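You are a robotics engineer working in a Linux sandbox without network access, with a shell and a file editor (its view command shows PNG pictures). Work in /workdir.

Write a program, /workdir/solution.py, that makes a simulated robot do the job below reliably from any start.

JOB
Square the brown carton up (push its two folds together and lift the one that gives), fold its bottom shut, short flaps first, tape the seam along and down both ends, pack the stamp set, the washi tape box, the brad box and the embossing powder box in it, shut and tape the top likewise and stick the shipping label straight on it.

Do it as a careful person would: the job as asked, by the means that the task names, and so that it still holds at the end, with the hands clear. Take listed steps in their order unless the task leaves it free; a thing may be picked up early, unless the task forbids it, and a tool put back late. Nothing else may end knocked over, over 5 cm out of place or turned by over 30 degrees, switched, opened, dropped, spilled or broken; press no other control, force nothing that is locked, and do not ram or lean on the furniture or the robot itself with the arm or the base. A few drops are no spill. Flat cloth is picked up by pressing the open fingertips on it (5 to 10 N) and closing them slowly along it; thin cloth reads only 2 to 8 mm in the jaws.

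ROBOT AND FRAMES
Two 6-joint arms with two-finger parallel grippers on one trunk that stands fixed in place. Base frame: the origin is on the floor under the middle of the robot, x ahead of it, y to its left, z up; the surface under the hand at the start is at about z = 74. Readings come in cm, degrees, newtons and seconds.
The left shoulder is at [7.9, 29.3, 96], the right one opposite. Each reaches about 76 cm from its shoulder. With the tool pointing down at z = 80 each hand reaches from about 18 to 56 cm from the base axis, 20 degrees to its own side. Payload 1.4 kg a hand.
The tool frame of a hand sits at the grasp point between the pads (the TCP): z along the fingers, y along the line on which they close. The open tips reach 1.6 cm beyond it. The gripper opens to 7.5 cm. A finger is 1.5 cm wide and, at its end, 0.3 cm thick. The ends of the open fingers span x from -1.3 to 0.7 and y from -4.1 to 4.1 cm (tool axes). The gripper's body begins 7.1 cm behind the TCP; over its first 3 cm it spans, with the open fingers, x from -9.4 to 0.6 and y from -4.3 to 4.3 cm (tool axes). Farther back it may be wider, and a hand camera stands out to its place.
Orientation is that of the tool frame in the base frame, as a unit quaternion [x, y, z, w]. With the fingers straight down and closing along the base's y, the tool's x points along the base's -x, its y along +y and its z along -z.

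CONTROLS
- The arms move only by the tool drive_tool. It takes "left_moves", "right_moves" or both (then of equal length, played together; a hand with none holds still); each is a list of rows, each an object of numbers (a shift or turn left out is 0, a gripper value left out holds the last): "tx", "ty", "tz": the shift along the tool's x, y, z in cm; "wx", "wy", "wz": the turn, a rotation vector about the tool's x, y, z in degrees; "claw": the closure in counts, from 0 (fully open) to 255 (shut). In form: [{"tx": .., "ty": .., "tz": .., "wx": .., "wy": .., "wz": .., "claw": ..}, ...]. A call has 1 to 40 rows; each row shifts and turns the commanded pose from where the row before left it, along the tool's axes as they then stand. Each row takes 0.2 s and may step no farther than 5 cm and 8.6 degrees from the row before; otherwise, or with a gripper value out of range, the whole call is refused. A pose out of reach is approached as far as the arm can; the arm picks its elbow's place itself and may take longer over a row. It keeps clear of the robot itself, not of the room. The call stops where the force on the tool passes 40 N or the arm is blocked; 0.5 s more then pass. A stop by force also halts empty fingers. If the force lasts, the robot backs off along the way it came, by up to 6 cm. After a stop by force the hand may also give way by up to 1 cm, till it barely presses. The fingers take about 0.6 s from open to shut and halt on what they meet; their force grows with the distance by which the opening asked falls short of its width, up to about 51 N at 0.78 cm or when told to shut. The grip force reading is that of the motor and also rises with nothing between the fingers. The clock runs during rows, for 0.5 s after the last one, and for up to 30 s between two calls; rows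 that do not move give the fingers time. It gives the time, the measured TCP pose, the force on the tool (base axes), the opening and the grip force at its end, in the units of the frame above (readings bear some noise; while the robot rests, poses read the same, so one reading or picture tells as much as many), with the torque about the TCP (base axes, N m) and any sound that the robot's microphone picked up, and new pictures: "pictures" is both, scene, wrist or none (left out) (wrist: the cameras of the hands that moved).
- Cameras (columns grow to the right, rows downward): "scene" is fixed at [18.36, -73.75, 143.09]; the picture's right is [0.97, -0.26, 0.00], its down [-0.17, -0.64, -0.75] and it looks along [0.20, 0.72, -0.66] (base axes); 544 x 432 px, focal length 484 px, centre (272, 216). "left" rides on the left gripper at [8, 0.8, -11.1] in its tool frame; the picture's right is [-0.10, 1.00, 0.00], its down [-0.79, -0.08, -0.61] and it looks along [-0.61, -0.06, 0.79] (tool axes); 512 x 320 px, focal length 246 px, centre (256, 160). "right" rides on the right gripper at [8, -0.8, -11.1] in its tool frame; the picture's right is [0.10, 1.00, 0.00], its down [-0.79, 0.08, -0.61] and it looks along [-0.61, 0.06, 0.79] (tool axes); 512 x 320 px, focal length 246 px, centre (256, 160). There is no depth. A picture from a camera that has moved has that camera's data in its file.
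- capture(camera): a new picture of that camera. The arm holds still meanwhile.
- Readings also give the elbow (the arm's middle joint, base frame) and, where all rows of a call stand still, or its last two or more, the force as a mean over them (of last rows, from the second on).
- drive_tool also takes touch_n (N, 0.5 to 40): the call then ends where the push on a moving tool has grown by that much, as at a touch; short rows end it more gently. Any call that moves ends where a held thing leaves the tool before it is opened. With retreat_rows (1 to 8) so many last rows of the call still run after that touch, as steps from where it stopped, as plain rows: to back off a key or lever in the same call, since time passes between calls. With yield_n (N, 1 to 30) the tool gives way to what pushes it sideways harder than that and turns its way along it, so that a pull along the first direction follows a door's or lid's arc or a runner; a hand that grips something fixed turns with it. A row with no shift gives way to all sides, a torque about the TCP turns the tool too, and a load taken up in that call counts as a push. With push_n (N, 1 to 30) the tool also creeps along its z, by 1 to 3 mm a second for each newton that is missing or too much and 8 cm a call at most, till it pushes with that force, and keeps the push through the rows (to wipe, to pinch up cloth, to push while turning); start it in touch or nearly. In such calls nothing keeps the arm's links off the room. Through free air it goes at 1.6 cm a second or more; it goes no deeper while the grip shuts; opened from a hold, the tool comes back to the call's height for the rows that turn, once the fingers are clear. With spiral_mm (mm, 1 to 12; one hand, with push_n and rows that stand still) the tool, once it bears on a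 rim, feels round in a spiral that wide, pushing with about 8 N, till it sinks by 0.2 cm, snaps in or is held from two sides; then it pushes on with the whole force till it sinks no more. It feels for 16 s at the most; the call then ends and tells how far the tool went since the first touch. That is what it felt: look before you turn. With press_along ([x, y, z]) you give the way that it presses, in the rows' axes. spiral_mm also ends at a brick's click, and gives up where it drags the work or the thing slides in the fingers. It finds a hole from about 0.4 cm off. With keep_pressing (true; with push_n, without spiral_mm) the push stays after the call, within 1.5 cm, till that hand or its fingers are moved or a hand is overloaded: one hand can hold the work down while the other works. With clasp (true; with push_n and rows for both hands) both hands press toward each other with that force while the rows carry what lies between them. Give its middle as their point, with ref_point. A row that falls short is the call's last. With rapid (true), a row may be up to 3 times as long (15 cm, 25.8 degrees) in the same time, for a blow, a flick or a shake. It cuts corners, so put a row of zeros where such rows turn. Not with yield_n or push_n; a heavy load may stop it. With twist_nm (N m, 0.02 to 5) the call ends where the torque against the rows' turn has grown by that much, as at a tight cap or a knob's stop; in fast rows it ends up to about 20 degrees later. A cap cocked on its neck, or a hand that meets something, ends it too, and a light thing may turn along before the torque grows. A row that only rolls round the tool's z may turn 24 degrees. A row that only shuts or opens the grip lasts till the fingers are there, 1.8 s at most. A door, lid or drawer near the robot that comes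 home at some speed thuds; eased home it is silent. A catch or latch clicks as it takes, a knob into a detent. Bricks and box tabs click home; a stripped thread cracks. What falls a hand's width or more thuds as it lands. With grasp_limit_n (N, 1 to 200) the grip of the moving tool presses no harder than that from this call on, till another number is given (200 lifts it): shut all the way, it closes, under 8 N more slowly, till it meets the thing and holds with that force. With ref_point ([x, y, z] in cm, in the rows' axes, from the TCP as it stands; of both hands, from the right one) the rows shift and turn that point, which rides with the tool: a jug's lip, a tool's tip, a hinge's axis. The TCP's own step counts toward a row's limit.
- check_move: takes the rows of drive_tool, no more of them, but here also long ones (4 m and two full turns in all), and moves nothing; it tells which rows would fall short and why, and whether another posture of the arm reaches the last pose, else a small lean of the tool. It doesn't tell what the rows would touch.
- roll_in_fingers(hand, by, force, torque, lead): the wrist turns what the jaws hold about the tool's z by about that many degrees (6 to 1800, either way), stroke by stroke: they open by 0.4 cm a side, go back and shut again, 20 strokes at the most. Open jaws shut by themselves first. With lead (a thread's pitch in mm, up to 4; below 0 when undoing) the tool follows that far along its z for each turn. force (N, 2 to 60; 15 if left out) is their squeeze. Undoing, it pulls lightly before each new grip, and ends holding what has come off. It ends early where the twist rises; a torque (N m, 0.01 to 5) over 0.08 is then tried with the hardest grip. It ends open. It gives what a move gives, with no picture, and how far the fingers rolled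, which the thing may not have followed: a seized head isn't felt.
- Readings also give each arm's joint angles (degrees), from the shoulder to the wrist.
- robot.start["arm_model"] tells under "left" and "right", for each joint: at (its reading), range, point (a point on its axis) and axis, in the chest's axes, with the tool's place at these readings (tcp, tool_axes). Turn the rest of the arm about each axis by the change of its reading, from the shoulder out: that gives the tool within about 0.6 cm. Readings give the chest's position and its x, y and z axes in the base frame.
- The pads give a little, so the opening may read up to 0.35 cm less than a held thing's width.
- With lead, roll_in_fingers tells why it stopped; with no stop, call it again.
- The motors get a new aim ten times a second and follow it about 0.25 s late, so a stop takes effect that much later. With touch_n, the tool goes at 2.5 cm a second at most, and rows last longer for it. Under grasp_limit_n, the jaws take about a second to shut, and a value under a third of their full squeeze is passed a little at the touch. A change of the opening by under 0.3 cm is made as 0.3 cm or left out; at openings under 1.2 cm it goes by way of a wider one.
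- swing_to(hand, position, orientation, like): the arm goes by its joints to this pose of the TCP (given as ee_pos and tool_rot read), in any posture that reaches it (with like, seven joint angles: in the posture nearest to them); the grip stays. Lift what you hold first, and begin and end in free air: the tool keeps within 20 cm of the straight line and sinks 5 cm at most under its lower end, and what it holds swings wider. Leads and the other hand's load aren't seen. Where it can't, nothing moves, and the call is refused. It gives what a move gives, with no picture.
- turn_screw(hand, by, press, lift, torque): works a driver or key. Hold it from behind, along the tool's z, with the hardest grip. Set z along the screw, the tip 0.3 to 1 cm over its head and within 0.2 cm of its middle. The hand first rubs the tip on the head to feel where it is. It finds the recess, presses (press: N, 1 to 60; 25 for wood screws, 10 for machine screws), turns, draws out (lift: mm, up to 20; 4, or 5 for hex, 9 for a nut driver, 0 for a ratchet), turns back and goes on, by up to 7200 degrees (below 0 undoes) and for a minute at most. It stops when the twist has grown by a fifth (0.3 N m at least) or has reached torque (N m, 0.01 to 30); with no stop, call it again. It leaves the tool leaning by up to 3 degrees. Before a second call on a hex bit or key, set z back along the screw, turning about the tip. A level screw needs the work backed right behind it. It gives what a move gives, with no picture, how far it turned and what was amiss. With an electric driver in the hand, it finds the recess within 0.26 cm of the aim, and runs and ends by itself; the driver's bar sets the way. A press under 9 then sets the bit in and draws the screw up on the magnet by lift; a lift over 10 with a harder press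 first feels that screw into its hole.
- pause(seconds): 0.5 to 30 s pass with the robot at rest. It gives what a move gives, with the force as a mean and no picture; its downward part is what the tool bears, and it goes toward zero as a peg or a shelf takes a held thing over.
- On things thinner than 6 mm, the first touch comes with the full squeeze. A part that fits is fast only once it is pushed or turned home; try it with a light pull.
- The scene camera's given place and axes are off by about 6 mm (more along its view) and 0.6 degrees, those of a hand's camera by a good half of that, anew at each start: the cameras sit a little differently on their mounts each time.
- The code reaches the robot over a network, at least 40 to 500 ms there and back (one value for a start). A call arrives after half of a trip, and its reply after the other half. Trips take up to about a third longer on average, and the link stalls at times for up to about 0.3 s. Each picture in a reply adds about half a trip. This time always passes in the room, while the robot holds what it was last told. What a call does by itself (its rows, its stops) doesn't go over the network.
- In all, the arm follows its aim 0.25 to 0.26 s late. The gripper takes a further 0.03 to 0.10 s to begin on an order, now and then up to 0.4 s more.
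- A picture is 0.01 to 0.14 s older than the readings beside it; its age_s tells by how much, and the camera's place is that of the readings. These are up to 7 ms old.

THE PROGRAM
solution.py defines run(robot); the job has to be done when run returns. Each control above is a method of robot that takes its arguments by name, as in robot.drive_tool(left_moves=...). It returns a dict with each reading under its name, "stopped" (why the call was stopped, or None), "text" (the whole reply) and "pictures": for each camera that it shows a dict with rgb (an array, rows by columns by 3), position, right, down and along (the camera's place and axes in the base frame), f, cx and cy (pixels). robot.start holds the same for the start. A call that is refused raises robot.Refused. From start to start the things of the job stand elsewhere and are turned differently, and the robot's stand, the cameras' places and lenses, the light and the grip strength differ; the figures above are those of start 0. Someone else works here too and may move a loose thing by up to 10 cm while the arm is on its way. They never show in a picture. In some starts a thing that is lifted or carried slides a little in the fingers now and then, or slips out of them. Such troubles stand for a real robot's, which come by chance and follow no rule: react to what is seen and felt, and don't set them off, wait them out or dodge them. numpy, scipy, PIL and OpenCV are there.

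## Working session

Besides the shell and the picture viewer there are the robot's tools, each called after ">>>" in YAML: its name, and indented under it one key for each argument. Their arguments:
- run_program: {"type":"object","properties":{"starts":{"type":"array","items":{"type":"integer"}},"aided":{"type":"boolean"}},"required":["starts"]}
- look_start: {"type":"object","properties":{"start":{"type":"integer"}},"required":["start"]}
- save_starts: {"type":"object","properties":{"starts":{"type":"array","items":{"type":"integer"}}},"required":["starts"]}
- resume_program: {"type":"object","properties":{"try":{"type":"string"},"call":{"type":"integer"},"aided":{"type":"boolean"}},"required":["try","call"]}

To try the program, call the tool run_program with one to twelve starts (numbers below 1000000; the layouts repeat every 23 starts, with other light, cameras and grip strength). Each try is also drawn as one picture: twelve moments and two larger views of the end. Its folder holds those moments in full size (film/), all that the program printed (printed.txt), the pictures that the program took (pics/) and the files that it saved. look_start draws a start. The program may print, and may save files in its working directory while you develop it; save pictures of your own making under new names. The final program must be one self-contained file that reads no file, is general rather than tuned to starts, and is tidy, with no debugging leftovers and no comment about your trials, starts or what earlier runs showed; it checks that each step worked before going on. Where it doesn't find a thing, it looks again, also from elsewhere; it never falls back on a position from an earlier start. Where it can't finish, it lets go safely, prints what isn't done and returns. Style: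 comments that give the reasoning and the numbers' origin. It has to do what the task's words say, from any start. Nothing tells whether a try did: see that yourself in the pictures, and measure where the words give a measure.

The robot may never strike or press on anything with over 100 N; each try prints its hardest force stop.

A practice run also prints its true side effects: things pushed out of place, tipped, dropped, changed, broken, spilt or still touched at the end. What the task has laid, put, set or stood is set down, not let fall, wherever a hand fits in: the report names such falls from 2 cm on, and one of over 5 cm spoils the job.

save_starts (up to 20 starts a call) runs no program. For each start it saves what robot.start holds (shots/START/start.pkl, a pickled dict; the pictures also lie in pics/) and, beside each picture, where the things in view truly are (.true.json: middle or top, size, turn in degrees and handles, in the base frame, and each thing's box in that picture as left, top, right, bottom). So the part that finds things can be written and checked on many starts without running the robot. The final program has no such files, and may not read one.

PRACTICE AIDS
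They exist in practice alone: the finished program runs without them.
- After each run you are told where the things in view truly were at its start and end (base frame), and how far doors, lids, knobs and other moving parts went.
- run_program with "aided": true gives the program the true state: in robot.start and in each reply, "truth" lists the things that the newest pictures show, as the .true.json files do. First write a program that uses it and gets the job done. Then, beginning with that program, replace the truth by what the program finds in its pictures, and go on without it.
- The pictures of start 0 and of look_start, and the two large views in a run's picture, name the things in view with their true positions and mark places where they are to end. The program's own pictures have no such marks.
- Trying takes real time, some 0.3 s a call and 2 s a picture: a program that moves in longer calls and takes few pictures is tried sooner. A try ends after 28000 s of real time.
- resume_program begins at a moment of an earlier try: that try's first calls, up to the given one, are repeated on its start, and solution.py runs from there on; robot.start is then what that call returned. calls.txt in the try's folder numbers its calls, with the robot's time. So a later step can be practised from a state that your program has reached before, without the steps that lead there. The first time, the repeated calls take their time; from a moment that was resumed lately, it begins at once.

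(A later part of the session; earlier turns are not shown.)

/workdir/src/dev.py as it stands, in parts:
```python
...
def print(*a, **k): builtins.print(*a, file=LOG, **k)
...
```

```bash
cd /workdir && cat src/b_arm.py src/i_job.py
```

```text
# ---------------------------------------------------------------------- arms

TIP = V(-0.3, 0, 1.6)  # the middle of the shut fingertips, in tool axes
STIFFNESS = V(80, 80, 80, 10, 10, 10)  # N m per radian: joint deflection against the force read
FLEX = V(0, 0.08, 0.05, 0.75, 1, 1)  # degrees per N m that the readings miss: pictures against readings
FRICTION = V(0.22, 0.55, 0.5, 0.4, 0.5, 0.4)  # degrees by which each joint rests short of its aim
MOST_AHEAD = 10.2  # cm; a tool that stands about 12 cm off its command counts as blocked
FROM_ABOVE = V(0, 0, 1.8)  # a loaded arm that has last sunk by this is borne by its friction too, and sags 3 cm less
FULL_GRIP = 200  # the grasp limit that lifts the limit
# The finger's outline as the hand cameras show it: z, the x of its slanted edge, its thickness.
FINGER = ((1.6, -1.3, 0.3), (0, -1.9, 0.5), (-1.5, -3.0, 0.9), (-3, -4.5, 1.5), (-4.3, -6.7, 2.1),
          (-5.3, -9.4, 2.3), (-6.7, -9.4, 2.3))


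# The robot's own stand: its platform, its post and the two arm bases.
STAND = [Box((-4, 0, 80), np.eye(3), (40, 88, 12)), Box((-3, 0, 125), np.eye(3), (14, 14, 80)),
         Box((6, 30, 91), np.eye(3), (13, 12, 12)), Box((6, -30, 91), np.eye(3), (13, 12, 12))]


@functools.lru_cache(maxsize=None)
def hand_shape(width):
    """The hand as balls (x, y, z, radius) in tool axes: fingers, rail, motor, camera."""
    balls = []
    for z, back, thick in FINGER:
        for x in np.linspace(0.6, back, 2 + int(-back / 1.6)):
            balls += [(x, s * (width / 2 + y), z, 0) for s in (1, -1) for y in (0, thick)]
    balls += [(x, y, -8, 0.9) for x in (-8.5, -6.5, -4.4, -2.3, -0.3) for y in (-3.4, -1.2, 1.2, 3.4)]
    balls += [(-TIP_OFF, 0, z, 3.1) for z in (-10.5, -13, -15.5, -18)]
    balls += [(x, 0, -11.7, 0.9) for x in (0.5, 2.5, 4.5, 6.5)] + [(8.8, 0, -11.9, 2.2)]
    return np.array(balls)


NOTHING = np.zeros((0, 4))
TIP_BALLS = 28  # the first so many of them are the last 3 cm of the fingers


def clearance(balls, boxes):
    if not len(boxes):
        return 99.0
    R, centre, size = (np.array([getattr(box, k) for box in boxes]) for k in ("R", "centre", "size"))
    d = np.abs((balls[:, :3] - centre[:, None]) @ R) - size[:, None] / 2
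    outside = np.maximum(d, 0)
    deepest = np.maximum(np.maximum(d[..., 0], d[..., 1]), d[..., 2])
    return (np.sqrt(np.einsum("ijk,ijk->ij", outside, outside)) + np.minimum(deepest, 0) - balls[:, 3]).min()


def separation(a, b):
    return (cdist(a[:, :3], b[:, :3]) - a[:, 3:] - b[:, 3]).min()


class Aim:
    """What a hand is to do: bring its point `at` to p, with axes R, and exert `push` there."""

    def __init__(self, p, R, at=TIP, push=O):
        self.p, self.R, self.at, self.push = np.asarray(p, float), R, at, push

    def pose(self):
        return self.p - self.R @ self.at, self.R

    def moved(self, shift=O, push=O):
        return Aim(self.p + shift, self.R, self.at, push)

    def toward(self, other, share):
        p = self.p + self.R @ (other.at - self.at)
        R = self.R @ turn(share * rotvec(self.R.T @ other.R))
        return Aim(p + share * (other.p - p), R, other.at, self.push + share * (other.push - self.push))


class Arm:
    """One arm: its calibration, its readings, and the command that it holds."""

    def __init__(self, side, reading):
        self.side, self.sign = side, 1 if side == "left" else -1
        self.error = np.zeros(18)  # joint zeros, base turn and shift, camera turn and shift
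        self.load = None  # (weight, centre of mass in tool axes) of what it carries
        self.cargo = NOTHING  # the same thing as balls in tool axes
        self.release = None  # the opening that frees a thing in the jaws which is still on the table
        self.aim, self.adrift = Aim(O, DOWN), False
        self.read(reading)
        self.rest()

    def read(self, reading):
        self.reading = np.array(reading[self.side + "_joint angles"])[[0, 1, 3, 4, 5, 6]]
        self.width = reading[self.side + "_grip_width"]
        self.q = self.reading + FLEX * sum(self.torques(self.reading, self.aim))

    def rest(self):
        """After a stop the robot takes the hand's place as its command, and a loaded hand then sinks below that."""
        self.aim = Aim(*self.pose(), at=O)
        self.sent, self.lead = self.command(self.q, self.aim), np.zeros(6)

    def torques(self, q, aim):
        """The joint torques from the arm's own weight, and from the load and the aim's push."""
        points, axes, p, R = chain(self.sign, q + self.error[:6])

        def torque(place, force):
            return np.cross(axes, (place - points) / 100) @ force

        links = torque((points[2] + 2.5 * points[3]) / 3.5, -14 * Z) * (np.arange(6) < 3)
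        outside = torque(p + R @ aim.at, -aim.push)
        if self.load:
            outside += torque(p + R @ self.load[1], -self.load[0] * Z)
        return links + torque(p + R @ V(-3.5, 0, -12), -8 * Z), outside

    def command(self, q, aim):
        """The motors bear the arm's own weight, but yield to anything more."""
        own, outside = self.torques(q, aim)
        ahead = -FLEX * (own + outside) - np.degrees(outside / STIFFNESS)
        if aim.push.any():
            ahead *= min(1, MOST_AHEAD / norm(forward(self.sign, q + ahead)[0] - forward(self.sign, q)[0]))
        return q + ahead

    def to_world(self, p, R=None, error=None):
        error = self.error if error is None else error
        B, s = turn(error[6:9]), shoulder(self.sign)
        p = s + (p - s) @ B.T + error[9:12]
        return p if R is None else (p, B @ R)

    def pose(self, q=None, error=None):
        """Where the tool truly is at these joint readings."""
        error = self.error if error is None else error
        return self.to_world(*forward(self.sign, (self.q if q is None else q) + error[:6]), error)

    def point(self):
        """Where the aim's point has got to."""
        p, R = self.pose()
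        return p + R @ self.aim.at

    def joints(self, aim):
        """The joint angles at which the tool is at the aim, and how many cm of reach are left."""
        B, s = turn(self.error[6:9]), shoulder(self.sign)
        p, R = aim.pose()
        q, spare = inverse(self.sign, s + B.T @ (p - s - self.error[9:12]), B.T @ R)
        return q - self.error[:6], spare

    def margin(self, aim):
        """Degrees left to the nearest joint limit; a cm of reach counts as 8 of them."""
        q, spare = self.joints(aim)
        both = np.array([q, self.command(q, aim) if self.load or aim.push.any() else q])
        return min((both - Q_LOW).min(), (Q_HIGH - both).min(), 8 * (spare - 0.4), 2 * (both[:, 2].min() - 25))

    def push(self):
        """The force that the aim's point exerts, from how far the joints are held off their command."""
        points, axes, p, R = chain(self.sign, self.q + self.error[:6])
        torque = np.radians(self.sent - self.lead - self.reading) * STIFFNESS + self.torques(self.q, self.aim.moved())[1]
        weight = 1 / (FRICTION * STIFFNESS)
        J = np.cross(axes, (p + R @ self.aim.at - points) / 100)
        return np.linalg.lstsq(J * weight[:, None], torque * weight, rcond=None)[0]

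    def balls(self, q=None, width=None, true=True, cargo=None):
        """The hand, its cargo and the links as balls, where they truly are or where they are read."""
        q = (self.q if q is None else q) + true * self.error[:6]
        points, axes, p, R = chain(self.sign, q)
        hand = np.vstack([hand_shape(round(self.width if width is None else width, 1)),
                          self.cargo if cargo is None else cargo])
        # The forearm runs above the elbow's axis; the sizes are those that check_move keeps clear.
        share, along = np.linspace(0, 1, 7)[:, None], Rz(-self.sign * q[0]) @ Ry(q[1] + q[2] - 90)
        elbow = points[2] + FORE_UP * along[:, 2]
        links = np.vstack([elbow + 3 * along[:, 0], points[1] + share[3:] * (points[2] - points[1]),
                           elbow + share * (points[3] - elbow), (points[3] + points[4]) / 2,
                           points[4] + np.outer((5, 7.5), self.sign * axes[4])])
        centres = np.vstack([p + hand[:, :3] @ R.T, links])
        return np.c_[self.to_world(centres) if true else centres, np.r_[hand[:, 3], 8.3, [4.1] * 11, [3.7] * 3]]


class Body:
    """Both arms, moved through drive_tool."""

    ROW = (4.0, 7.2)  # cm and degrees a row in free air, inside drive_tool's limits

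    def __init__(self, robot):
        self.robot, self.heard = robot, []
        self.left, self.right = self.arms = [Arm(side, robot.start) for side in SIDES]

    def other(self, arm):
        return self.right if arm is self.left else self.left

    def read(self, reply):
        for arm in self.arms:
            arm.read(reply)
        for line in reply["text"].splitlines():
            if line.startswith("heard:"):
                self.heard += [sound.strip() for sound in line[len("heard:"):].split(",")]

    def pause(self, seconds):
        self.read(self.robot.pause(seconds=seconds))

    def send(self, commands, claws=None, **options):
        """Play lists of joint commands, leading each joint by its friction."""
        poses = {}
        for arm, qs in commands.items():
            poses[arm] = [forward(arm.sign, arm.sent)]
            for q in np.clip(qs, Q_LOW + 1, Q_HIGH - 1):
                arm.lead = np.clip(arm.lead + q - (arm.sent - arm.lead), -FRICTION, FRICTION)
                arm.sent = q + arm.lead
                poses[arm].append(forward(arm.sign, arm.sent))
        self.play(poses, claws, **options)

    def play(self, poses, claws=None, **options):
        rows = {arm: [] for arm in poses}
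        for k in range(1, len(next(iter(poses.values())))):
            steps = {arm: (P[k - 1][1].T @ (P[k][0] - P[k - 1][0]), rotvec(P[k - 1][1].T @ P[k][1]))
                     for arm, P in poses.items()}
            n = max(math.ceil(max(norm(t) / 4.95, norm(w) / 8.55, 0.5)) for t, w in steps.values())
            for arm, (t, w) in steps.items():
                for i in range(n):
                    step = [*turn(-w * i / n) @ t / n, *w / n]
                    rows[arm].append(dict(zip(("tx", "ty", "tz", "wx", "wy", "wz"), map(float, step))))
        for arm, width in (claws or {}).items():
            rows[arm][0]["claw"] = round(255 * (1 - min(max(width, 0), 7.5) / 7.5))
        for k in range(0, len(next(iter(rows.values()))), 40):
            reply = self.robot.drive_tool(**{a.side + "_moves": r[k:k + 40] for a, r in rows.items()}, **options)
            self.read(reply)
            short = re.search(r"row (\d+):[^)]*short by", reply["text"])
            if reply["stopped"] or short and len(rows[arm]) > 1:  # a lone row only grips or trims
                for arm in rows:
                    arm.rest()
                    arm.adrift = True
                    if not reply["stopped"]:  # only a stop resets the command; else it stays about at that row
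                        p, R = poses[arm][0]
                        for row in rows[arm][:k + int(short[1])]:
                            step = V(*row.values())
                            p, R = p + R @ step[:3], R @ turn(step[3:6])
                        arm.sent = inverse(arm.sign, p, R)[0]
                raise Stopped(reply["stopped"] or "a pose is out of reach")

    def realign(self, arm):
        """Rows count from the command, so once that is in doubt it is given anew as a whole pose."""
        p, R = forward(arm.sign, arm.sent)
        with contextlib.suppress(self.robot.Refused):
            self.read(self.robot.swing_to(hand=arm.side, position=p.tolist(),
                                          orientation=Rotation.from_matrix(R).as_quat().tolist()))
            arm.adrift = False

    def move(self, paths, step=2.0, swing=6.0, claws=None, **options):
        """Straight from aim to aim, at so many cm and degrees a row; paths maps arms to aims."""
        paths = {arm: p if isinstance(p, list) else [p] for arm, p in paths.items()}
        commands = {arm: [] for arm in paths}
        for k in range(len(next(iter(paths.values())))):
            n = 1
            for arm, path in paths.items():
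                a, b = arm.aim.toward(path[k], 0), path[k]
                n = max(n, norm(b.p - a.p) / step, norm(rotvec(a.R.T @ b.R)) / swing, norm(b.push - a.push) / 1.5)
            n = math.ceil(n)
            for arm, path in paths.items():
                aims = [arm.aim.toward(path[k], (i + 1) / n) for i in range(n)]
                commands[arm] += [arm.command(arm.joints(a)[0], a) for a in aims]
                arm.aim = path[k]
        self.send(commands, claws, **options)

    def room(self, qs, boxes, widths=None):
        """The least gap between the arms in qs, at those readings, and the boxes, the stand and each other.

        The robot guards itself by its readings, while real contact goes by the true places: both count.
        """
        shapes = [{arm: arm.balls(qs.get(arm), (widths or {}).get(arm), true) for arm in self.arms}
                  for true in (True, False)]
        return min(*(separation(*both.values()) for both in shapes),
                   *(clearance(shapes[0][arm], boxes) for arm in qs),
                   *(clearance(both[arm], STAND) for both in shapes for arm in qs))

    def way(self, start, goal, boxes, widths, slope):
        """Joint waypoints for the arms in goal, round the boxes: a road map, checked as it is used.

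        It keeps 2.5 cm clear. Where the start or the goal has less, the gap has to widen from there by the slope.
        """
        arms, rng = list(goal), np.random.default_rng(0)
        levers = np.tile(V(45, 45, 40, 28, 22, 16), len(arms)) * np.pi / 180  # cm a degree, at the most

        def split(q):
            return dict(zip(arms, q.reshape(-1, 6)))

        def room(q):
            return self.room(split(q), boxes, widths)

        def clear(q):
            return room(q) > min(2.5, *(gap + slope * norm((q - end) * levers) for end, gap in ends))

        def free(a, b):
            n = math.ceil(norm((b - a) * levers) / 2.5) + 1
            return all(clear(a + (b - a) * k) for k in rng.permutation(np.arange(1, n)) / n)

        nodes = [np.concatenate([qs[arm] for arm in arms]) for qs in (start, goal)]
        ends = [(q, room(q) - 0.4) for q in nodes]
        if free(*nodes):
            return [goal]
        if len(arms) > 1:
            return None
        checked = {}
        for spread in (10, 18, 28, 40):
            for _ in range(60):
                q = nodes[0] + (nodes[1] - nodes[0]) * np.clip(rng.uniform(-0.4, 1.4), 0, 1)
                q = np.clip(q + spread * rng.normal(size=6), Q_LOW + 12, Q_HIGH - 12)
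                if q[2] > 35 and abs(q[0]) < 95 and room(q) > 3:
                    nodes.append(q)
            cost = cdist(nodes * levers, nodes * levers) + 8
            for (i, j), ok in checked.items():
                cost[i, j] = cost[j, i] = cost[i, j] * ok
            for _ in range(80):
                before = dijkstra(cost, indices=1, return_predecessors=True)[1]
                route = [0]
                while route[-1] >= 0 and route[-1] != 1:
                    route.append(before[route[-1]])
                if route[-1] < 0:
                    break
                for i, j in zip(route, route[1:]):
                    if (i, j) not in checked:
                        checked[i, j] = free(nodes[i], nodes[j])
                    if not checked[i, j]:
                        cost[i, j] = cost[j, i] = 0
                        break
                else:
                    return [split(nodes[i]) for i in route[1:]]
        return None

    def travel(self, aims, boxes, claws=None, pace=1.0):
        """Through free air to the aims: both arms at once where the way is straight, else in turn."""
        start = {arm: arm.q for arm in aims}
        goal = {arm: np.clip(arm.joints(aim)[0], Q_LOW + 1, Q_HIGH - 1) for arm, aim in aims.items()}
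        widths = {arm: max(arm.width, width) for arm, width in (claws or {}).items()}
        waypoints = self.way(start, goal, boxes, widths, 0.1)
        if waypoints is None and len(aims) == 1:
            waypoints = self.way(start, goal, boxes, widths, 0)
        if waypoints is None:
            if len(aims) == 1:
                raise NoWay("no free way for the %s arm" % next(iter(aims)).side)
            for arm in sorted(aims, key=lambda a: -self.room({a: goal[a]}, [])):
                self.travel({arm: aims[arm]}, boxes, {a: w for a, w in (claws or {}).items() if a is arm}, pace)
            return
        if any(arm.load for arm in aims):
            waypoints.insert(-1, {arm: arm.joints(aim.moved(FROM_ABOVE))[0] for arm, aim in aims.items()})
        commands = {arm: [] for arm in aims}
        for a, b in zip([start] + waypoints, waypoints):
            n = 0
            for arm in aims:
                P = [forward(arm.sign, a[arm] + (b[arm] - a[arm]) * k / 12) for k in range(13)]
                n = max(n, *(max(norm(p - o) / self.ROW[0], norm(rotvec(Q.T @ R)) / self.ROW[1])
                             for (o, Q), (p, R) in zip(P, P[1:])))
            n = math.ceil(12 * n / pace + 0.01)
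            for arm in aims:  # one row of rest at each waypoint keeps the arm from cutting the corner
                commands[arm] += [arm.command(a[arm] + (b[arm] - a[arm]) * min(1, (k + 1) / n), aims[arm])
                                  for k in range(n + 1)]
        for arm, aim in aims.items():
            arm.aim = aim
        self.send(commands, claws)
        for arm in aims:
            if arm.adrift or norm(arm.pose()[0] - arm.pose(goal[arm])[0]) > 2.5:
                self.realign(arm)

    def grip(self, claws, **options):
        self.play({arm: [forward(arm.sign, arm.sent)] * 2 for arm in claws}, claws, **options)

    def land(self, aims, steps=6):
        """Sink from 1 cm over the aims, each hand till it is held up; gives how high over its aim that was.

        Along their length the fingers are stiff, so 3 mm decide between pressing hard and not touching.
        """
        ups = dict.fromkeys(aims, 1.0)
        for _ in range(steps):
            sinking = {arm: up - 0.35 for arm, up in ups.items() if arm.point()[2] < arm.aim.p[2] + 0.35}
            if sinking:
                ups.update(sinking)
                self.move({arm: aims[arm].moved(up * Z) for arm, up in ups.items()})
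        return {arm: arm.point()[2] - aim.p[2] for arm, aim in aims.items()}

    def settle(self, *arms, within=0.2):
        """Work off what friction has left between the aims and the readings, in free air."""
        for _ in range(3):
            poses = {}
            for arm in arms:
                if norm(arm.point() - arm.aim.p) > within:
                    q = arm.joints(arm.aim)[0]
                    miss, before = q - arm.q, forward(arm.sign, arm.sent)
                    back = (miss * arm.lead < 0) & (np.abs(miss) > 0.2)
                    arm.lead = np.clip(np.where(back, np.sign(miss) * FRICTION, arm.lead + miss), -2.5, 2.5)
                    arm.sent = arm.command(q, arm.aim) + arm.lead
                    poses[arm] = [before, forward(arm.sign, arm.sent)]
            if not poses:
                return
            self.play(poses)




# --------------------------------------------------------------------- the job


class Job(PackWork):
    def rate_flaps(self, carton):
        rating = self.rate_deep(carton)
        for plan in [self.plan_shorts] * int(carton.flaps[0, 1::2].min() < 35) + [self.plan_longs]:
            rating = min(rating, plan(carton)[1]) if rating > 0 else rating
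        return rating

    def measure_flaps(self):
        """The angles of the upper flaps: the long ones, and the short ones unless those hide them."""
        views, flaps = self.know_carton(), self.carton.flaps[0]
        for k in (0, 2, 1, 3):
            if k % 2 == 0 or flaps[::2].max() < 30:
                flaps[k] = flap_angle(self.carton, views, k)
        self.note("flaps", flaps)
        return flaps[::2], flaps[1::2]

    def shut_shorts(self, deepest):
        """Unless the short flaps rest at 83 degrees or more, the long ones jam on them."""
        self.bring(self.rate_flaps, (15, 25, 5), V(41, -14))
        if self.measure_flaps()[1].min() < 35:
            self.fold_pair(self.plan_shorts(self.carton))
            if self.measure_flaps()[1].min() < 30:
                raise Trouble("a short flap has not been folded")
        for force in (4, 6, 8):  # a flap that catches on a box's corner has to shove it aside
            self.bring(self.rate_deep, (15, 25, 5), V(41, -14), -0.3)
            self.bend_shorts(deepest, force)
            shorts = self.measure_flaps()[1]
            if shorts.min() > 85:
                break
        if shorts.min() < 72:
            raise Trouble("a short flap springs back too far")

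    def shut(self, deepest):
        """Fold the upper end's flaps, the short ones first."""
        longs = self.measure_flaps()[0]
        if longs.min() > 40:
            return
        if longs.max() < 30:
            self.shut_shorts(deepest)
        self.bring(lambda carton: self.plan_longs(carton)[1], (15, 25, 5), V(41, -14), 0)
        self.fold_pair(self.plan_longs(self.carton))
        if self.measure_flaps()[0].min() < 30:
            raise Trouble("a long flap has not been folded")

    def turn_over(self):
        """Name the other end the one in hand; upend() then brings it up."""
        self.carton.R = self.carton.R @ Ry(180)
        self.carton.flaps = self.carton.flaps[::-1, [2, 1, 0, 3]]

    def open_wide(self):
        self.bring(lambda carton: min(self.rate_packing(carton), self.plan_shorts(carton, 40)[1]), (15, 5, 25), V(40, -20))
        self.spread_shorts()
        if self.measure_flaps()[1].max() > -12:
            raise Trouble("the short flaps do not stay spread")

    def retry(self, step, times=10):
        """Run a step, which begins by seeing how things stand, again if it goes wrong."""
        last = None
        for attempt in range(times):
            try:
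                if last:
                    self.recover()
                if isinstance(last, NoRoom):
                    self.make_room()
                return step()
            except Exception as trouble:
                if attempt == times - 1:
                    raise
                print("Trying again:", trouble)
                last = trouble

    def steps(self):
        # At the top the short flaps cannot be bent as deep: the boxes lie under them.
        return [("find the things", self.survey),
                ("lay the tape gun ready", self.stage_gun),
                ("square the carton", self.square_up),
                ("stand it bottom up", self.upend),
                ("fold the bottom shut", functools.partial(self.shut, 155)),
                ("tape the bottom", self.tape),
                ("take the top in hand", self.turn_over),
                ("stand it top up", self.upend),
                ("spread the top flaps", self.open_wide),
                *[("pack the " + name, functools.partial(self.pack, self.things[name])) for name in GOODS],
                ("slide the boxes together", self.close_up),
                ("fold the top shut", functools.partial(self.shut, 142)),
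                ("tape the top", self.tape),
                ("put the tape gun back", self.restore_gun),
                ("stick the label on", self.stick_label),
                ("draw the hands back", self.recover)]


def run(robot):
    job = Job(robot)
    steps = job.steps()
    for k, (_, step) in enumerate(steps):
        try:
            job.retry(step)
        except Exception as error:  # whatever it was, nothing may be left hanging in a hand
            print("Giving up:", error)
            print("Not done:", "; ".join(name for name, _ in steps[k:-1]))
            with contextlib.suppress(Trouble, robot.Refused):
                job.retry(job.recover, 3)
            return
    print("The carton is packed, taped and labelled.")
```

```bash
cd /workdir && for s in 43 49 52 53 55 56 57 58 59 60 61 62; do echo "== $s $(awk '/MARK staged/,/MARK up/' runs/131_start$s/log.txt | grep -o ' s[0-9]* b:' | tr -d 'b:' | tr -d '\n')"; awk '/MARK up/,/flat/' runs/131_start$s/log.txt | python3 -c "
import sys,re
out=[]
for l in sys.stdin:
    if 'ways' in l: out.append(re.sub(r'\s+',' ',l.strip()[5:])+'\n')
    m=re.search(r'pair (\w)\w+ (\S+) (\S+) C\(\S+,\S+,(\S+) s(\d+)\).*true\(\S+,(\S+)\) s(\d+) b:(\S+?)/(\S+?)/',l)
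    if m: out.append('%s%s:%s,%.0f'%(m[1],m[8] if m[1]=='l' else m[9],m[7],float(m[6])-float(m[4])))
print(' '.join(out[:26]))
"; done
```

```text
== 43  s2  s2  s2  s2  s12  s84  s135  s92  s92  s92  s91 
ways ([-39.9 -9.6 -3.5] [19.9 -9.9 1.7]) -2.8 3.2
 r4:91,-1 r10:91,-1 r14:90,-1 r15:90,-1 r19:90,-1 r23:90,-1 r29:90,-1 r38:90,-1 l5:90,-0 l14:90,-1 l18:90,-1 l25:90,-1 l29:90,-1 l36:90,-1 l43:90,-1 l53:90,-1 l66:90,-1 r35:87,0 r36:87,0 r39:87,0 r44:87,0 r50:87,0 r57:87,0 r63:87,0 r71:87,0
== 49  s2  s2  s2  s2  s2  s2  s2  s13  s84  s135  s86  s86  s86  s86  s89  s89  s89 
ways ([-39.9 -9.6 -3.5] [29.9 -9.8 2.6]) -2.8 3.0
 r4:89,0 r11:88,1 r15:88,1 r17:88,1 r24:88,1 r29:88,1 r36:88,1 l8:87,1 l14:87,1 l18:87,1 l22:87,1 l27:87,1 l34:87,1 l42:87,1 l54:87,1 r34:86,2 r39:86,2 r43:86,2 r47:86,2 r55:86,2 r60:86,2 r66:86,2 l52:86,2 l56:86,2 l62:86,2
== 52  s2  s2  s2  s2  s13  s85  s135  s88  s87  s88  s88  s89  s89  s89 
ways ([-39.9 -9.6 -3.5] [12.0 -10.0 1.0]) -2.8 3.0
 r5:88,1 r12:87,2 r14:87,2 r18:87,2 r25:87,2 r30:87,2 r34:87,2 l6:87,1 l14:87,1 l18:86,2 l22:86,2 l26:85,2 l34:85,2 l42:85,2 l52:85,2 l63:86,1 r31:84,3 r34:84,3 r36:84,3 r40:85,3 r48:85,3 r53:85,3 r60:85,3 r66:86,3 l60:86,3
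== 53  s2  s2  s2  s2  s12  s84  s135  s92  s92  s92  s92  s92  s91  s91 
ways ([-39.9 -9.6 -3.5] [29.9 -9.8 2.6]) -2.8 3.0
 r5:90,-1 r11:89,-0 r15:89,-0 r22:89,-0 r27:89,-0 r34:89,-0 l7:88,-0 l15:88,-0 l19:88,-0 l21:87,-0 l24:87,0 l30:87,0 l37:87,-0 l49:87,-0 l61:87,-0 r32:86,1 r38:86,1 r44:86,1 r52:86,1 r56:86,1 r59:86,1 r62:86,1 r68:86,1 l59:86,1 l64:86,1
== 55  s2  s2  s2  s2  s11  s84  s135  s92  s86  s86  s86  s87  s86  s85 
ways ([-39.9 -9.6 -3.5] [29.9 -9.8 2.6]) -2.8 2.6
 r4:85,2 r10:84,2 r14:84,2 r16:83,3 r18:83,3 r24:83,3 r29:83,3 r35:83,3 l7:81,4 l14:81,4 l18:81,4 l18:74,11 l18:74,11 l18:72,12 l20:72,12 l21:72,12 l23:72,12 l25:71,12 ways ([-39.9 -9.6 -3.5] [12.0 -10.0 1.0]) -2.8 3.0
 r16:75,10 r21:73,11 r22:73,12 r25:73,12 r26:73,12 r27:72,12
== 56  s2  s2  s2  s2  s11  s86  s135  s92  s91  s90  s90 
ways ([-39.9 -9.6 -3.5] [19.9 -9.9 1.7]) -2.8 2.7
 r5:89,0 r11:88,1 r14:87,1 r18:87,1 r23:87,1 r29:87,1 r37:87,1 l9:84,1 l15:84,1 l19:82,4 l21:81,4 l22:81,5 l24:81,5 l27:81,5 l32:81,5 l39:81,5 l45:81,5 l51:82,5 l56:82,4 r32:83,6 r35:83,6 r37:83,6 r41:83,6 r46:83,6 r50:83,6
== 57  s2  s2  s2  s2  s11  s83  s135  s92  s90  s92  s92 
ways ([-39.9 -9.6 -3.5] [12.0 -10.0 1.0]) -2.8 3.1
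 r5:89,-0 r11:88,0 r14:88,0 r15:88,0 r19:88,0 r24:88,0 r32:88,0 r39:88,0 l6:87,0 l13:87,0 l16:87,0 l20:87,0 l22:85,0 l25:85,0 l31:85,0 l38:85,0 l46:85,0 l54:85,0 r35:84,2 r37:84,2 r42:84,2 r46:84,2 r50:84,2 r55:84,2 r60:85,2
== 58  s2  s2  s2  s2  s12  s86  s135  s92  s91  s91  s91  s90  s89  s89 
ways ([-39.9 -9.6 -3.5] [29.9 -9.8 2.6]) -2.8 3.2
 r5:88,0 r12:87,1 r15:87,1 r21:87,1 r28:87,1 r35:87,1 l8:85,1 l14:85,1 l18:85,1 l23:85,1 l29:85,1 l35:85,1 l42:85,1 l50:85,1 l56:85,1 r33:83,3 r40:83,3 r46:83,3 r52:83,3 r55:84,3 r60:85,3 r62:85,3 l53:86,3 l58:86,3 l61:86,3
== 59  s2  s2  s2  s2  s11  s86  s135  s86  s86  s86  s86  s88  s87  s87 
ways ([-39.9 -9.6 -3.5] [19.9 -9.9 1.7]) -2.8 2.6
 r4:87,0 r10:87,0 r13:87,1 r16:88,1 r22:88,1 r26:88,1 r34:88,1 r42:88,1 l7:87,1 l14:87,1 l20:87,1 l22:87,1 l26:87,1 l31:87,1 l40:87,1 l52:87,1 r40:86,3 r46:86,2 r52:86,2 r56:86,2 r62:86,2 r66:86,2 r71:87,3 l51:87,3 l56:87,3
== 60  s2  s2  s2  s2  s12  s84  s135  s92  s87  s88  s88 
ways ([-39.9 -9.6 -3.5] [12.0 -10.0 1.0]) -2.8 3.4
 r6:90,-0 r12:89,0 r14:89,0 r16:88,0 r20:88,0 r24:88,0 r33:88,0 r40:88,0 l7:87,0 l15:87,0 l18:87,0 l20:86,1 l24:86,1 l29:85,1 l38:85,1 l48:85,1 l60:86,1 r36:85,2 r37:85,2 r40:85,2 r44:85,2 r48:85,2 r52:85,2 r56:85,2 r63:86,2
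== 61  s2  s2  s2  s2  s11  s85  s135  s83  s92  s92  s92 
ways ([-39.9 -9.6 -3.5] [19.9 -9.9 1.7]) -2.8 3.3
 r5:91,-1 r11:90,0 r15:90,0 r19:89,0 r26:89,0 r32:89,0 l8:88,-0 l14:88,-0 l17:88,-0 l23:88,-0 l29:88,-0 l38:88,-0 l49:88,-0 l66:88,-0 r30:86,1 r35:86,1 r40:86,1 r44:86,1 r53:86,1 r58:86,1 r65:86,1 l63:86,1 l67:86,1
== 62  s2  s2  s2  s2  s2  s11  s86  s135  s92  s86  s87  s87  s89  s88  s88 
ways ([-39.9 -9.6 -3.5] [12.0 -10.0 1.0]) -2.8 3.2
 r4:88,0 r10:88,1 r12:87,1 r15:87,1 r20:87,1 r25:87,1 r31:87,1 r39:87,1 l6:86,1 l13:86,1 l16:86,1 l21:86,1 l26:86,1 l32:86,1 l40:86,1 l50:86,1 l61:86,1 r37:85,2 r41:85,2 r47:85,2 r53:85,2 r56:85,2 r63:85,2 r68:86,2 l60:86,2
```

```bash
cd /workdir && sed -n '/^class Carton/,$p' src/c_things.py; sed -n '/def watch/,/def see_thing\|def find_thing\|def seize/p' src/e_bench.py | head -150
```

```text
class Carton:
    """The carton's frame: x across, y along, z to the end in hand, from the middle of its four walls.

    Walls and flaps count +x, +y, -x, -y; flaps[0] are those at +z. Flap angles count inward from
    the wall's plane, and `shear` is the angle between the walls: 90 when it is square.
    """

    def __init__(self, p, R, shear=90.0):
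        self.p, self.R, self.shear, self.flaps = p, R, shear, np.zeros((2, 4))

    def panels(self):
        """The walls, then the flaps, in the card's middle: each a corner and its two sides."""
        across = WIDTH / 2 * V(sin(self.shear), -cos(self.shear), 0)
        corners = [i * across + j * LENGTH / 2 * Y for i, j in ((1, -1), (1, 1), (-1, 1), (-1, -1), (1, -1))]
        walls, flaps = [], [[], []]
        for k, (a, b) in enumerate(zip(corners, corners[1:])):
            along = unit(b - a)
            out = np.cross(along, Z)
            walls.append([a + out * CARD / 2 - HEIGHT / 2 * Z, b - a, HEIGHT * Z])
            slot = 0.35 * along
            for end, up in enumerate((Z, -Z)):
                c, s = cos(self.flaps[end, k]), sin(self.flaps[end, k])
                hinge = a + slot + (HEIGHT / 2 - 0.4 * (k % 2)) * up
                flaps[end].append([hinge + (c * out + s * up) * CARD / 2, b - a - 2 * slot, FLAP * (c * up - s * out)])
        panels = np.array(walls + flaps[0] + flaps[1]) @ self.R.T
        panels[:, 0] += self.p
        return panels

    def is_tube(self):
        """Opened, but with no flap folded in to keep it square."""
        return self.shear > 20 and self.flaps.max() < 20

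    def corners(self):
        a, u, v = self.panels().transpose(1, 0, 2)
        return np.vstack([a, a + u, a + v, a + u + v])

    def moved(self, spot, R):
        """A copy with other axes that rests on the table at the spot."""
        other = Carton(V(*spot[:2], 0), R, self.shear)
        other.flaps = self.flaps.copy()
        other.p[2] = TABLE + CARD / 2 - other.corners()[:, 2].min()
        return other

    def placed(self, spot, yaw):
        return self.moved(spot, Rz(yaw - heading(self.R)) @ self.R)

    def folded(self, first, *angles):
        """A copy with the upper long flaps (first = 0) or short flaps (1) at these angles."""
        other = self.moved(self.p, self.R)
        other.flaps[0, first::2] = angles
        return other

    def sheared(self, shear):
        """A copy that lies on the same wall, opened to another angle."""
        shift = WIDTH / 2 * (cos(self.shear) - cos(shear)) * self.R[:, 1]
        return Carton(O, self.R, shear).moved(self.p + shift, self.R)

    def balls(self):
        return np.insert(self.edges()[0][:, 0], 3, CARD / 2, axis=1)

    def boxes(self):
        return [Box(a + (u + v) / 2, frame(np.cross(u, v), u), (norm(u), norm(v), CARD)) for a, u, v in self.panels()]

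    def edges(self):
        """The panels' edges cut into pieces of about 2 cm, and the panel that each belongs to."""
        pieces, owners = [], []
        for k, (a, u, v) in enumerate(self.panels()):
            shut = k >= 4 and self.flaps.flat[k - 4] > 89 and k % 2 == 0  # then the tape hides its edge
            for start, side in [(a, v)] if k < 4 else [(a, v), (a + u, v), (a, u), (a + v, u)][:4 - shut]:
                pieces += cut_up(start, side)
                owners += [k] * (len(pieces) - len(owners))
        return np.array(pieces), np.array(owners)

    def hides(self, eye, points, owners):
        """Which of the points a panel other than their own hides from the eye."""
        hidden = np.zeros(len(points), bool)
        for k, (a, u, v) in enumerate(self.panels()):
            normal = unit(np.cross(u, v))
            share = ((a - points) @ normal) / ((eye - points) @ normal + 1e-9)
            hits = points + share[:, None] * (eye - points) - a - (u + v) / 2
            inside = (np.abs(hits @ unit(u)) < norm(u) / 2 - 0.25) & (np.abs(hits @ unit(v)) < norm(v) / 2 - 0.25)
            hidden |= inside & (share > 0.002) & (share < 1) & (owners != k)
        return hidden
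    def watch(self, thing, arm):
        """Look at a thing from near by, from more sides if its faces are in shadow, and then all over the table."""
        def near():
            for hand, lean in ((arm, 0.4), (arm, 0.15), (self.other(arm), 0.3), (arm, 0.5)):
                self.park(self.other(hand))
                yield self.peer(hand, thing.p[None], 24, 38 if hand is arm else 52, lean=lean)
            self.park(arm)

        views = []
        for more in itertools.chain(near(), self.scan()):
            views = views[-1:] + more
            if self.update(thing, views + self.look(self.scene)):
                return
        raise Trouble("cannot find the " + thing.name)

    def verify(self, name, place, seen):
        """A last look can be blinded by glare or shade, so it is overruled once the thing is found there anew."""
        before, self.missed[name] = self.missed.get(name), None if seen else place
        if not seen and (before is None or norm(before - place) > 1.5):
            raise Trouble("the %s is not where it was" % name)
        return seen

    def confirm(self, thing, arm):
        """A last look with the hand that is about to take it, which also cancels that hand's own error."""
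        sights = sights_of(thing, self.look(arm), 2)
        x = fit_pose(sights, thing.on_table, thing.place(), V(1, 1, 4))
        self.note("confirm", thing, x - thing.place(), agreement(sights, *thing.on_table(x)))
        if self.verify(thing.name, thing.p, agreement(sights, *thing.on_table(x)) > 0.25):
            thing.p, thing.R = thing.on_table(x)

    def watch_carton(self, *arms, views=()):
        """Look at the carton with the scene camera and these hands, till its place and its flaps are sure."""
        for attempt in range(4):
            if attempt or not views:
                views = sum((self.peer(arm, self.carton.corners(), 30 + 4 * attempt, 48) for arm in arms), [])
            views = views + self.look(self.scene)
            near = match_carton(self.carton, views, 2, 8)
            wide = max((match_carton(shape, views, 13 + 3 * attempt, 40) for shape in (self.carton, *self.doubts)),
                       key=lambda fit: fit[1])
            carton, _, share = match_shear(wide if wide[1] > 1.15 * near[1] else near, views)
            self.note("watch", carton, share, carton.flaps[0])
            if share > 0.24 - 0.02 * attempt:
                self.carton, self.doubts, self.watched = carton, [], views
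                self.follow_things(views)
                return views
        raise Trouble("cannot make out the carton")

    def know_carton(self):
        """The pictures of the carton as it stands now."""
        return self.watched or self.watch_carton(*self.arms)

    def check_carton(self):
        """A last look from the hands' places before they touch it: someone may have moved it."""
        views = self.look(self.scene, *self.arms)
        near, wide = (match_carton(self.carton, views, *span) for span in ((0.9, 3), (11, 24)))
        self.note("check", near[0], near[2], wide[1] / near[1])
        self.verify("carton", self.carton.p, wide[2] < 0.2 or wide[1] < 1.35 * near[1])

    def note(self, *a):
        pass

    # ------------------------------------------------------------------ planning

    def rate(self, arm, aims, boxes, touched=(), width=0):
        """Above 0 if the aims are in reach and clear of the boxes, up to 4 if amply so.

        Only the fingertips may come near the `touched` boxes.
        """
        margin, gap = min(arm.margin(aim) for aim in aims), 2.0
        if margin < 2:
            return margin - 12
        for aim in aims:
            q = arm.joints(aim)[0]
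            balls, guarded = arm.balls(q, width), arm.balls(arm.command(q, aim), width, False)
            gap = min(gap, clearance(balls, boxes) - 0.3, clearance(balls[TIP_BALLS:], touched) * 2,
                      clearance(np.vstack([balls, guarded]), STAND) - 0.6)
            if gap < -1:
                break
        return max(gap, -9) + np.clip(12 * gap, 0, min(margin - 2, 12)) / 6

    def apart(self, aims, widths=None):
        """The gap between the arms at these aims, and at the commands for them, which the robot's guard goes by."""
        places = {arm: arm.joints(aim)[0] for arm, aim in aims.items()}
        commands = {arm: arm.command(places[arm], aim) for arm, aim in aims.items()}
        widths = widths or dict.fromkeys(aims, 0)
        return min(self.room(places, [], widths),
                   separation(*(arm.balls(q, widths[arm], False, NOTHING) for arm, q in commands.items())))

    def seize(self, arm, thing, aim, opening, width, squeeze=FULL_GRIP):
```

```bash
cd /workdir && for r in 131 129; do for d in runs/${r}_start*; do echo -n "$(basename $d) "; grep -B1 "MARK up" $d/log.txt | head -1 | sed 's/.*watch//' | sed 's/\[.*\]//; s/ b:.*//' ; done; done; cat tools/build.py
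```

```text
131_start43  C(47.4,-8.2,1.5 s89) 0.5  true(48.5,-8.0,85.9,0.8) s91
131_start49  C(39.9,-18.0,6.6 s90) 0.42  true(40.4,-18.1,85.9,7.0) s89
131_start52  C(41.8,-16.0,-4.5 s90) 0.44  true(41.5,-15.6,85.9,-3.9) s89
131_start53  C(39.4,-16.1,5.6 s90) 0.44  true(39.4,-16.0,85.9,5.1) s91
131_start55  C(36.9,-20.2,4.1 s87) 0.36  true(37.8,-20.1,85.9,5.3) s85
131_start56  C(47.8,-5.9,8.8 s89) 0.4  true(47.8,-5.8,85.9,9.3) s90
131_start57  C(41.8,-20.1,13.2 s93) 0.46  true(41.4,-20.0,85.9,13.4) s92
131_start58  C(39.6,-15.8,5.3 s89) 0.43  true(39.8,-16.0,85.9,5.6) s89
131_start59  C(39.9,-13.8,7.7 s87) 0.43  true(40.5,-13.7,85.9,7.6) s87
131_start60  C(45.9,-21.9,3.2 s87) 0.46  true(45.7,-21.6,85.9,2.8) s88
131_start61  C(45.7,-3.7,0.0 s92) 0.41  true(46.7,-4.1,85.9,-0.3) s92
131_start62  C(41.8,-13.7,-2.3 s89) 0.43  true(41.4,-14.0,85.9,-2.3) s88
129_start24  C(38.0,-17.7,3.1 s89) 0.5  true(37.5,-17.6,85.9,2.3) s90
129_start25  C(38.1,-30.0,-1.7 s82) 0.41  true(38.5,-29.9,85.9,-2.8) s84
129_start28  C(41.6,-21.9,-2.4 s87) 0.5  true(41.6,-21.8,85.9,-2.8) s87
129_start30  C(41.8,-13.7,-6.3 s92) 0.42  true(42.1,-13.8,85.9,-6.5) s92
129_start33  C(47.7,-5.8,12.3 s90) 0.41  true(47.7,-5.7,85.9,13.0) s88
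129_start34 #119 followed brad   
129_start37  C(45.7,-22.1,2.6 s87) 0.45  true(45.7,-21.8,85.9,2.8) s87
129_start39  C(39.9,-16.3,7.6 s87) 0.42  true(39.6,-15.9,85.9,7.7) s86
129_start41 #119 followed washi  
129_start42  C(42.1,-16.1,-3.0 s88) 0.41  true(42.5,-16.3,85.9,-2.5) s86
129_start44  C(40.2,-7.9,14.6 s84) 0.4  true(40.2,-7.7,85.9,14.2) s86
129_start45 #119 followed brad   
# build.py exp/eN.py [run[:start] mark]
import sys,pickle,base64,glob,zlib,os
s=''.join(open(f).read() for f in sorted(glob.glob('src/[a-z]_*.py')))+open('src/dev.py').read()+open('exp/common.py').read()+open(sys.argv[1]).read()
if len(sys.argv)>2:
    r=sys.argv[2].split(':'); d=glob.glob(f'runs/{int(r[0]):03d}_start'+(r[1] if len(r)>1 else '*'))[0]
    m=pickle.load(open(d+'/marks.pkl','rb'))[sys.argv[3]]
    s=s.replace('RESUME = None','RESUME = %r'%base64.b64encode(m).decode())
    print('resume',d,pickle.loads(zlib.decompress(m))['n'])
open('solution.py','w').write(s)
```

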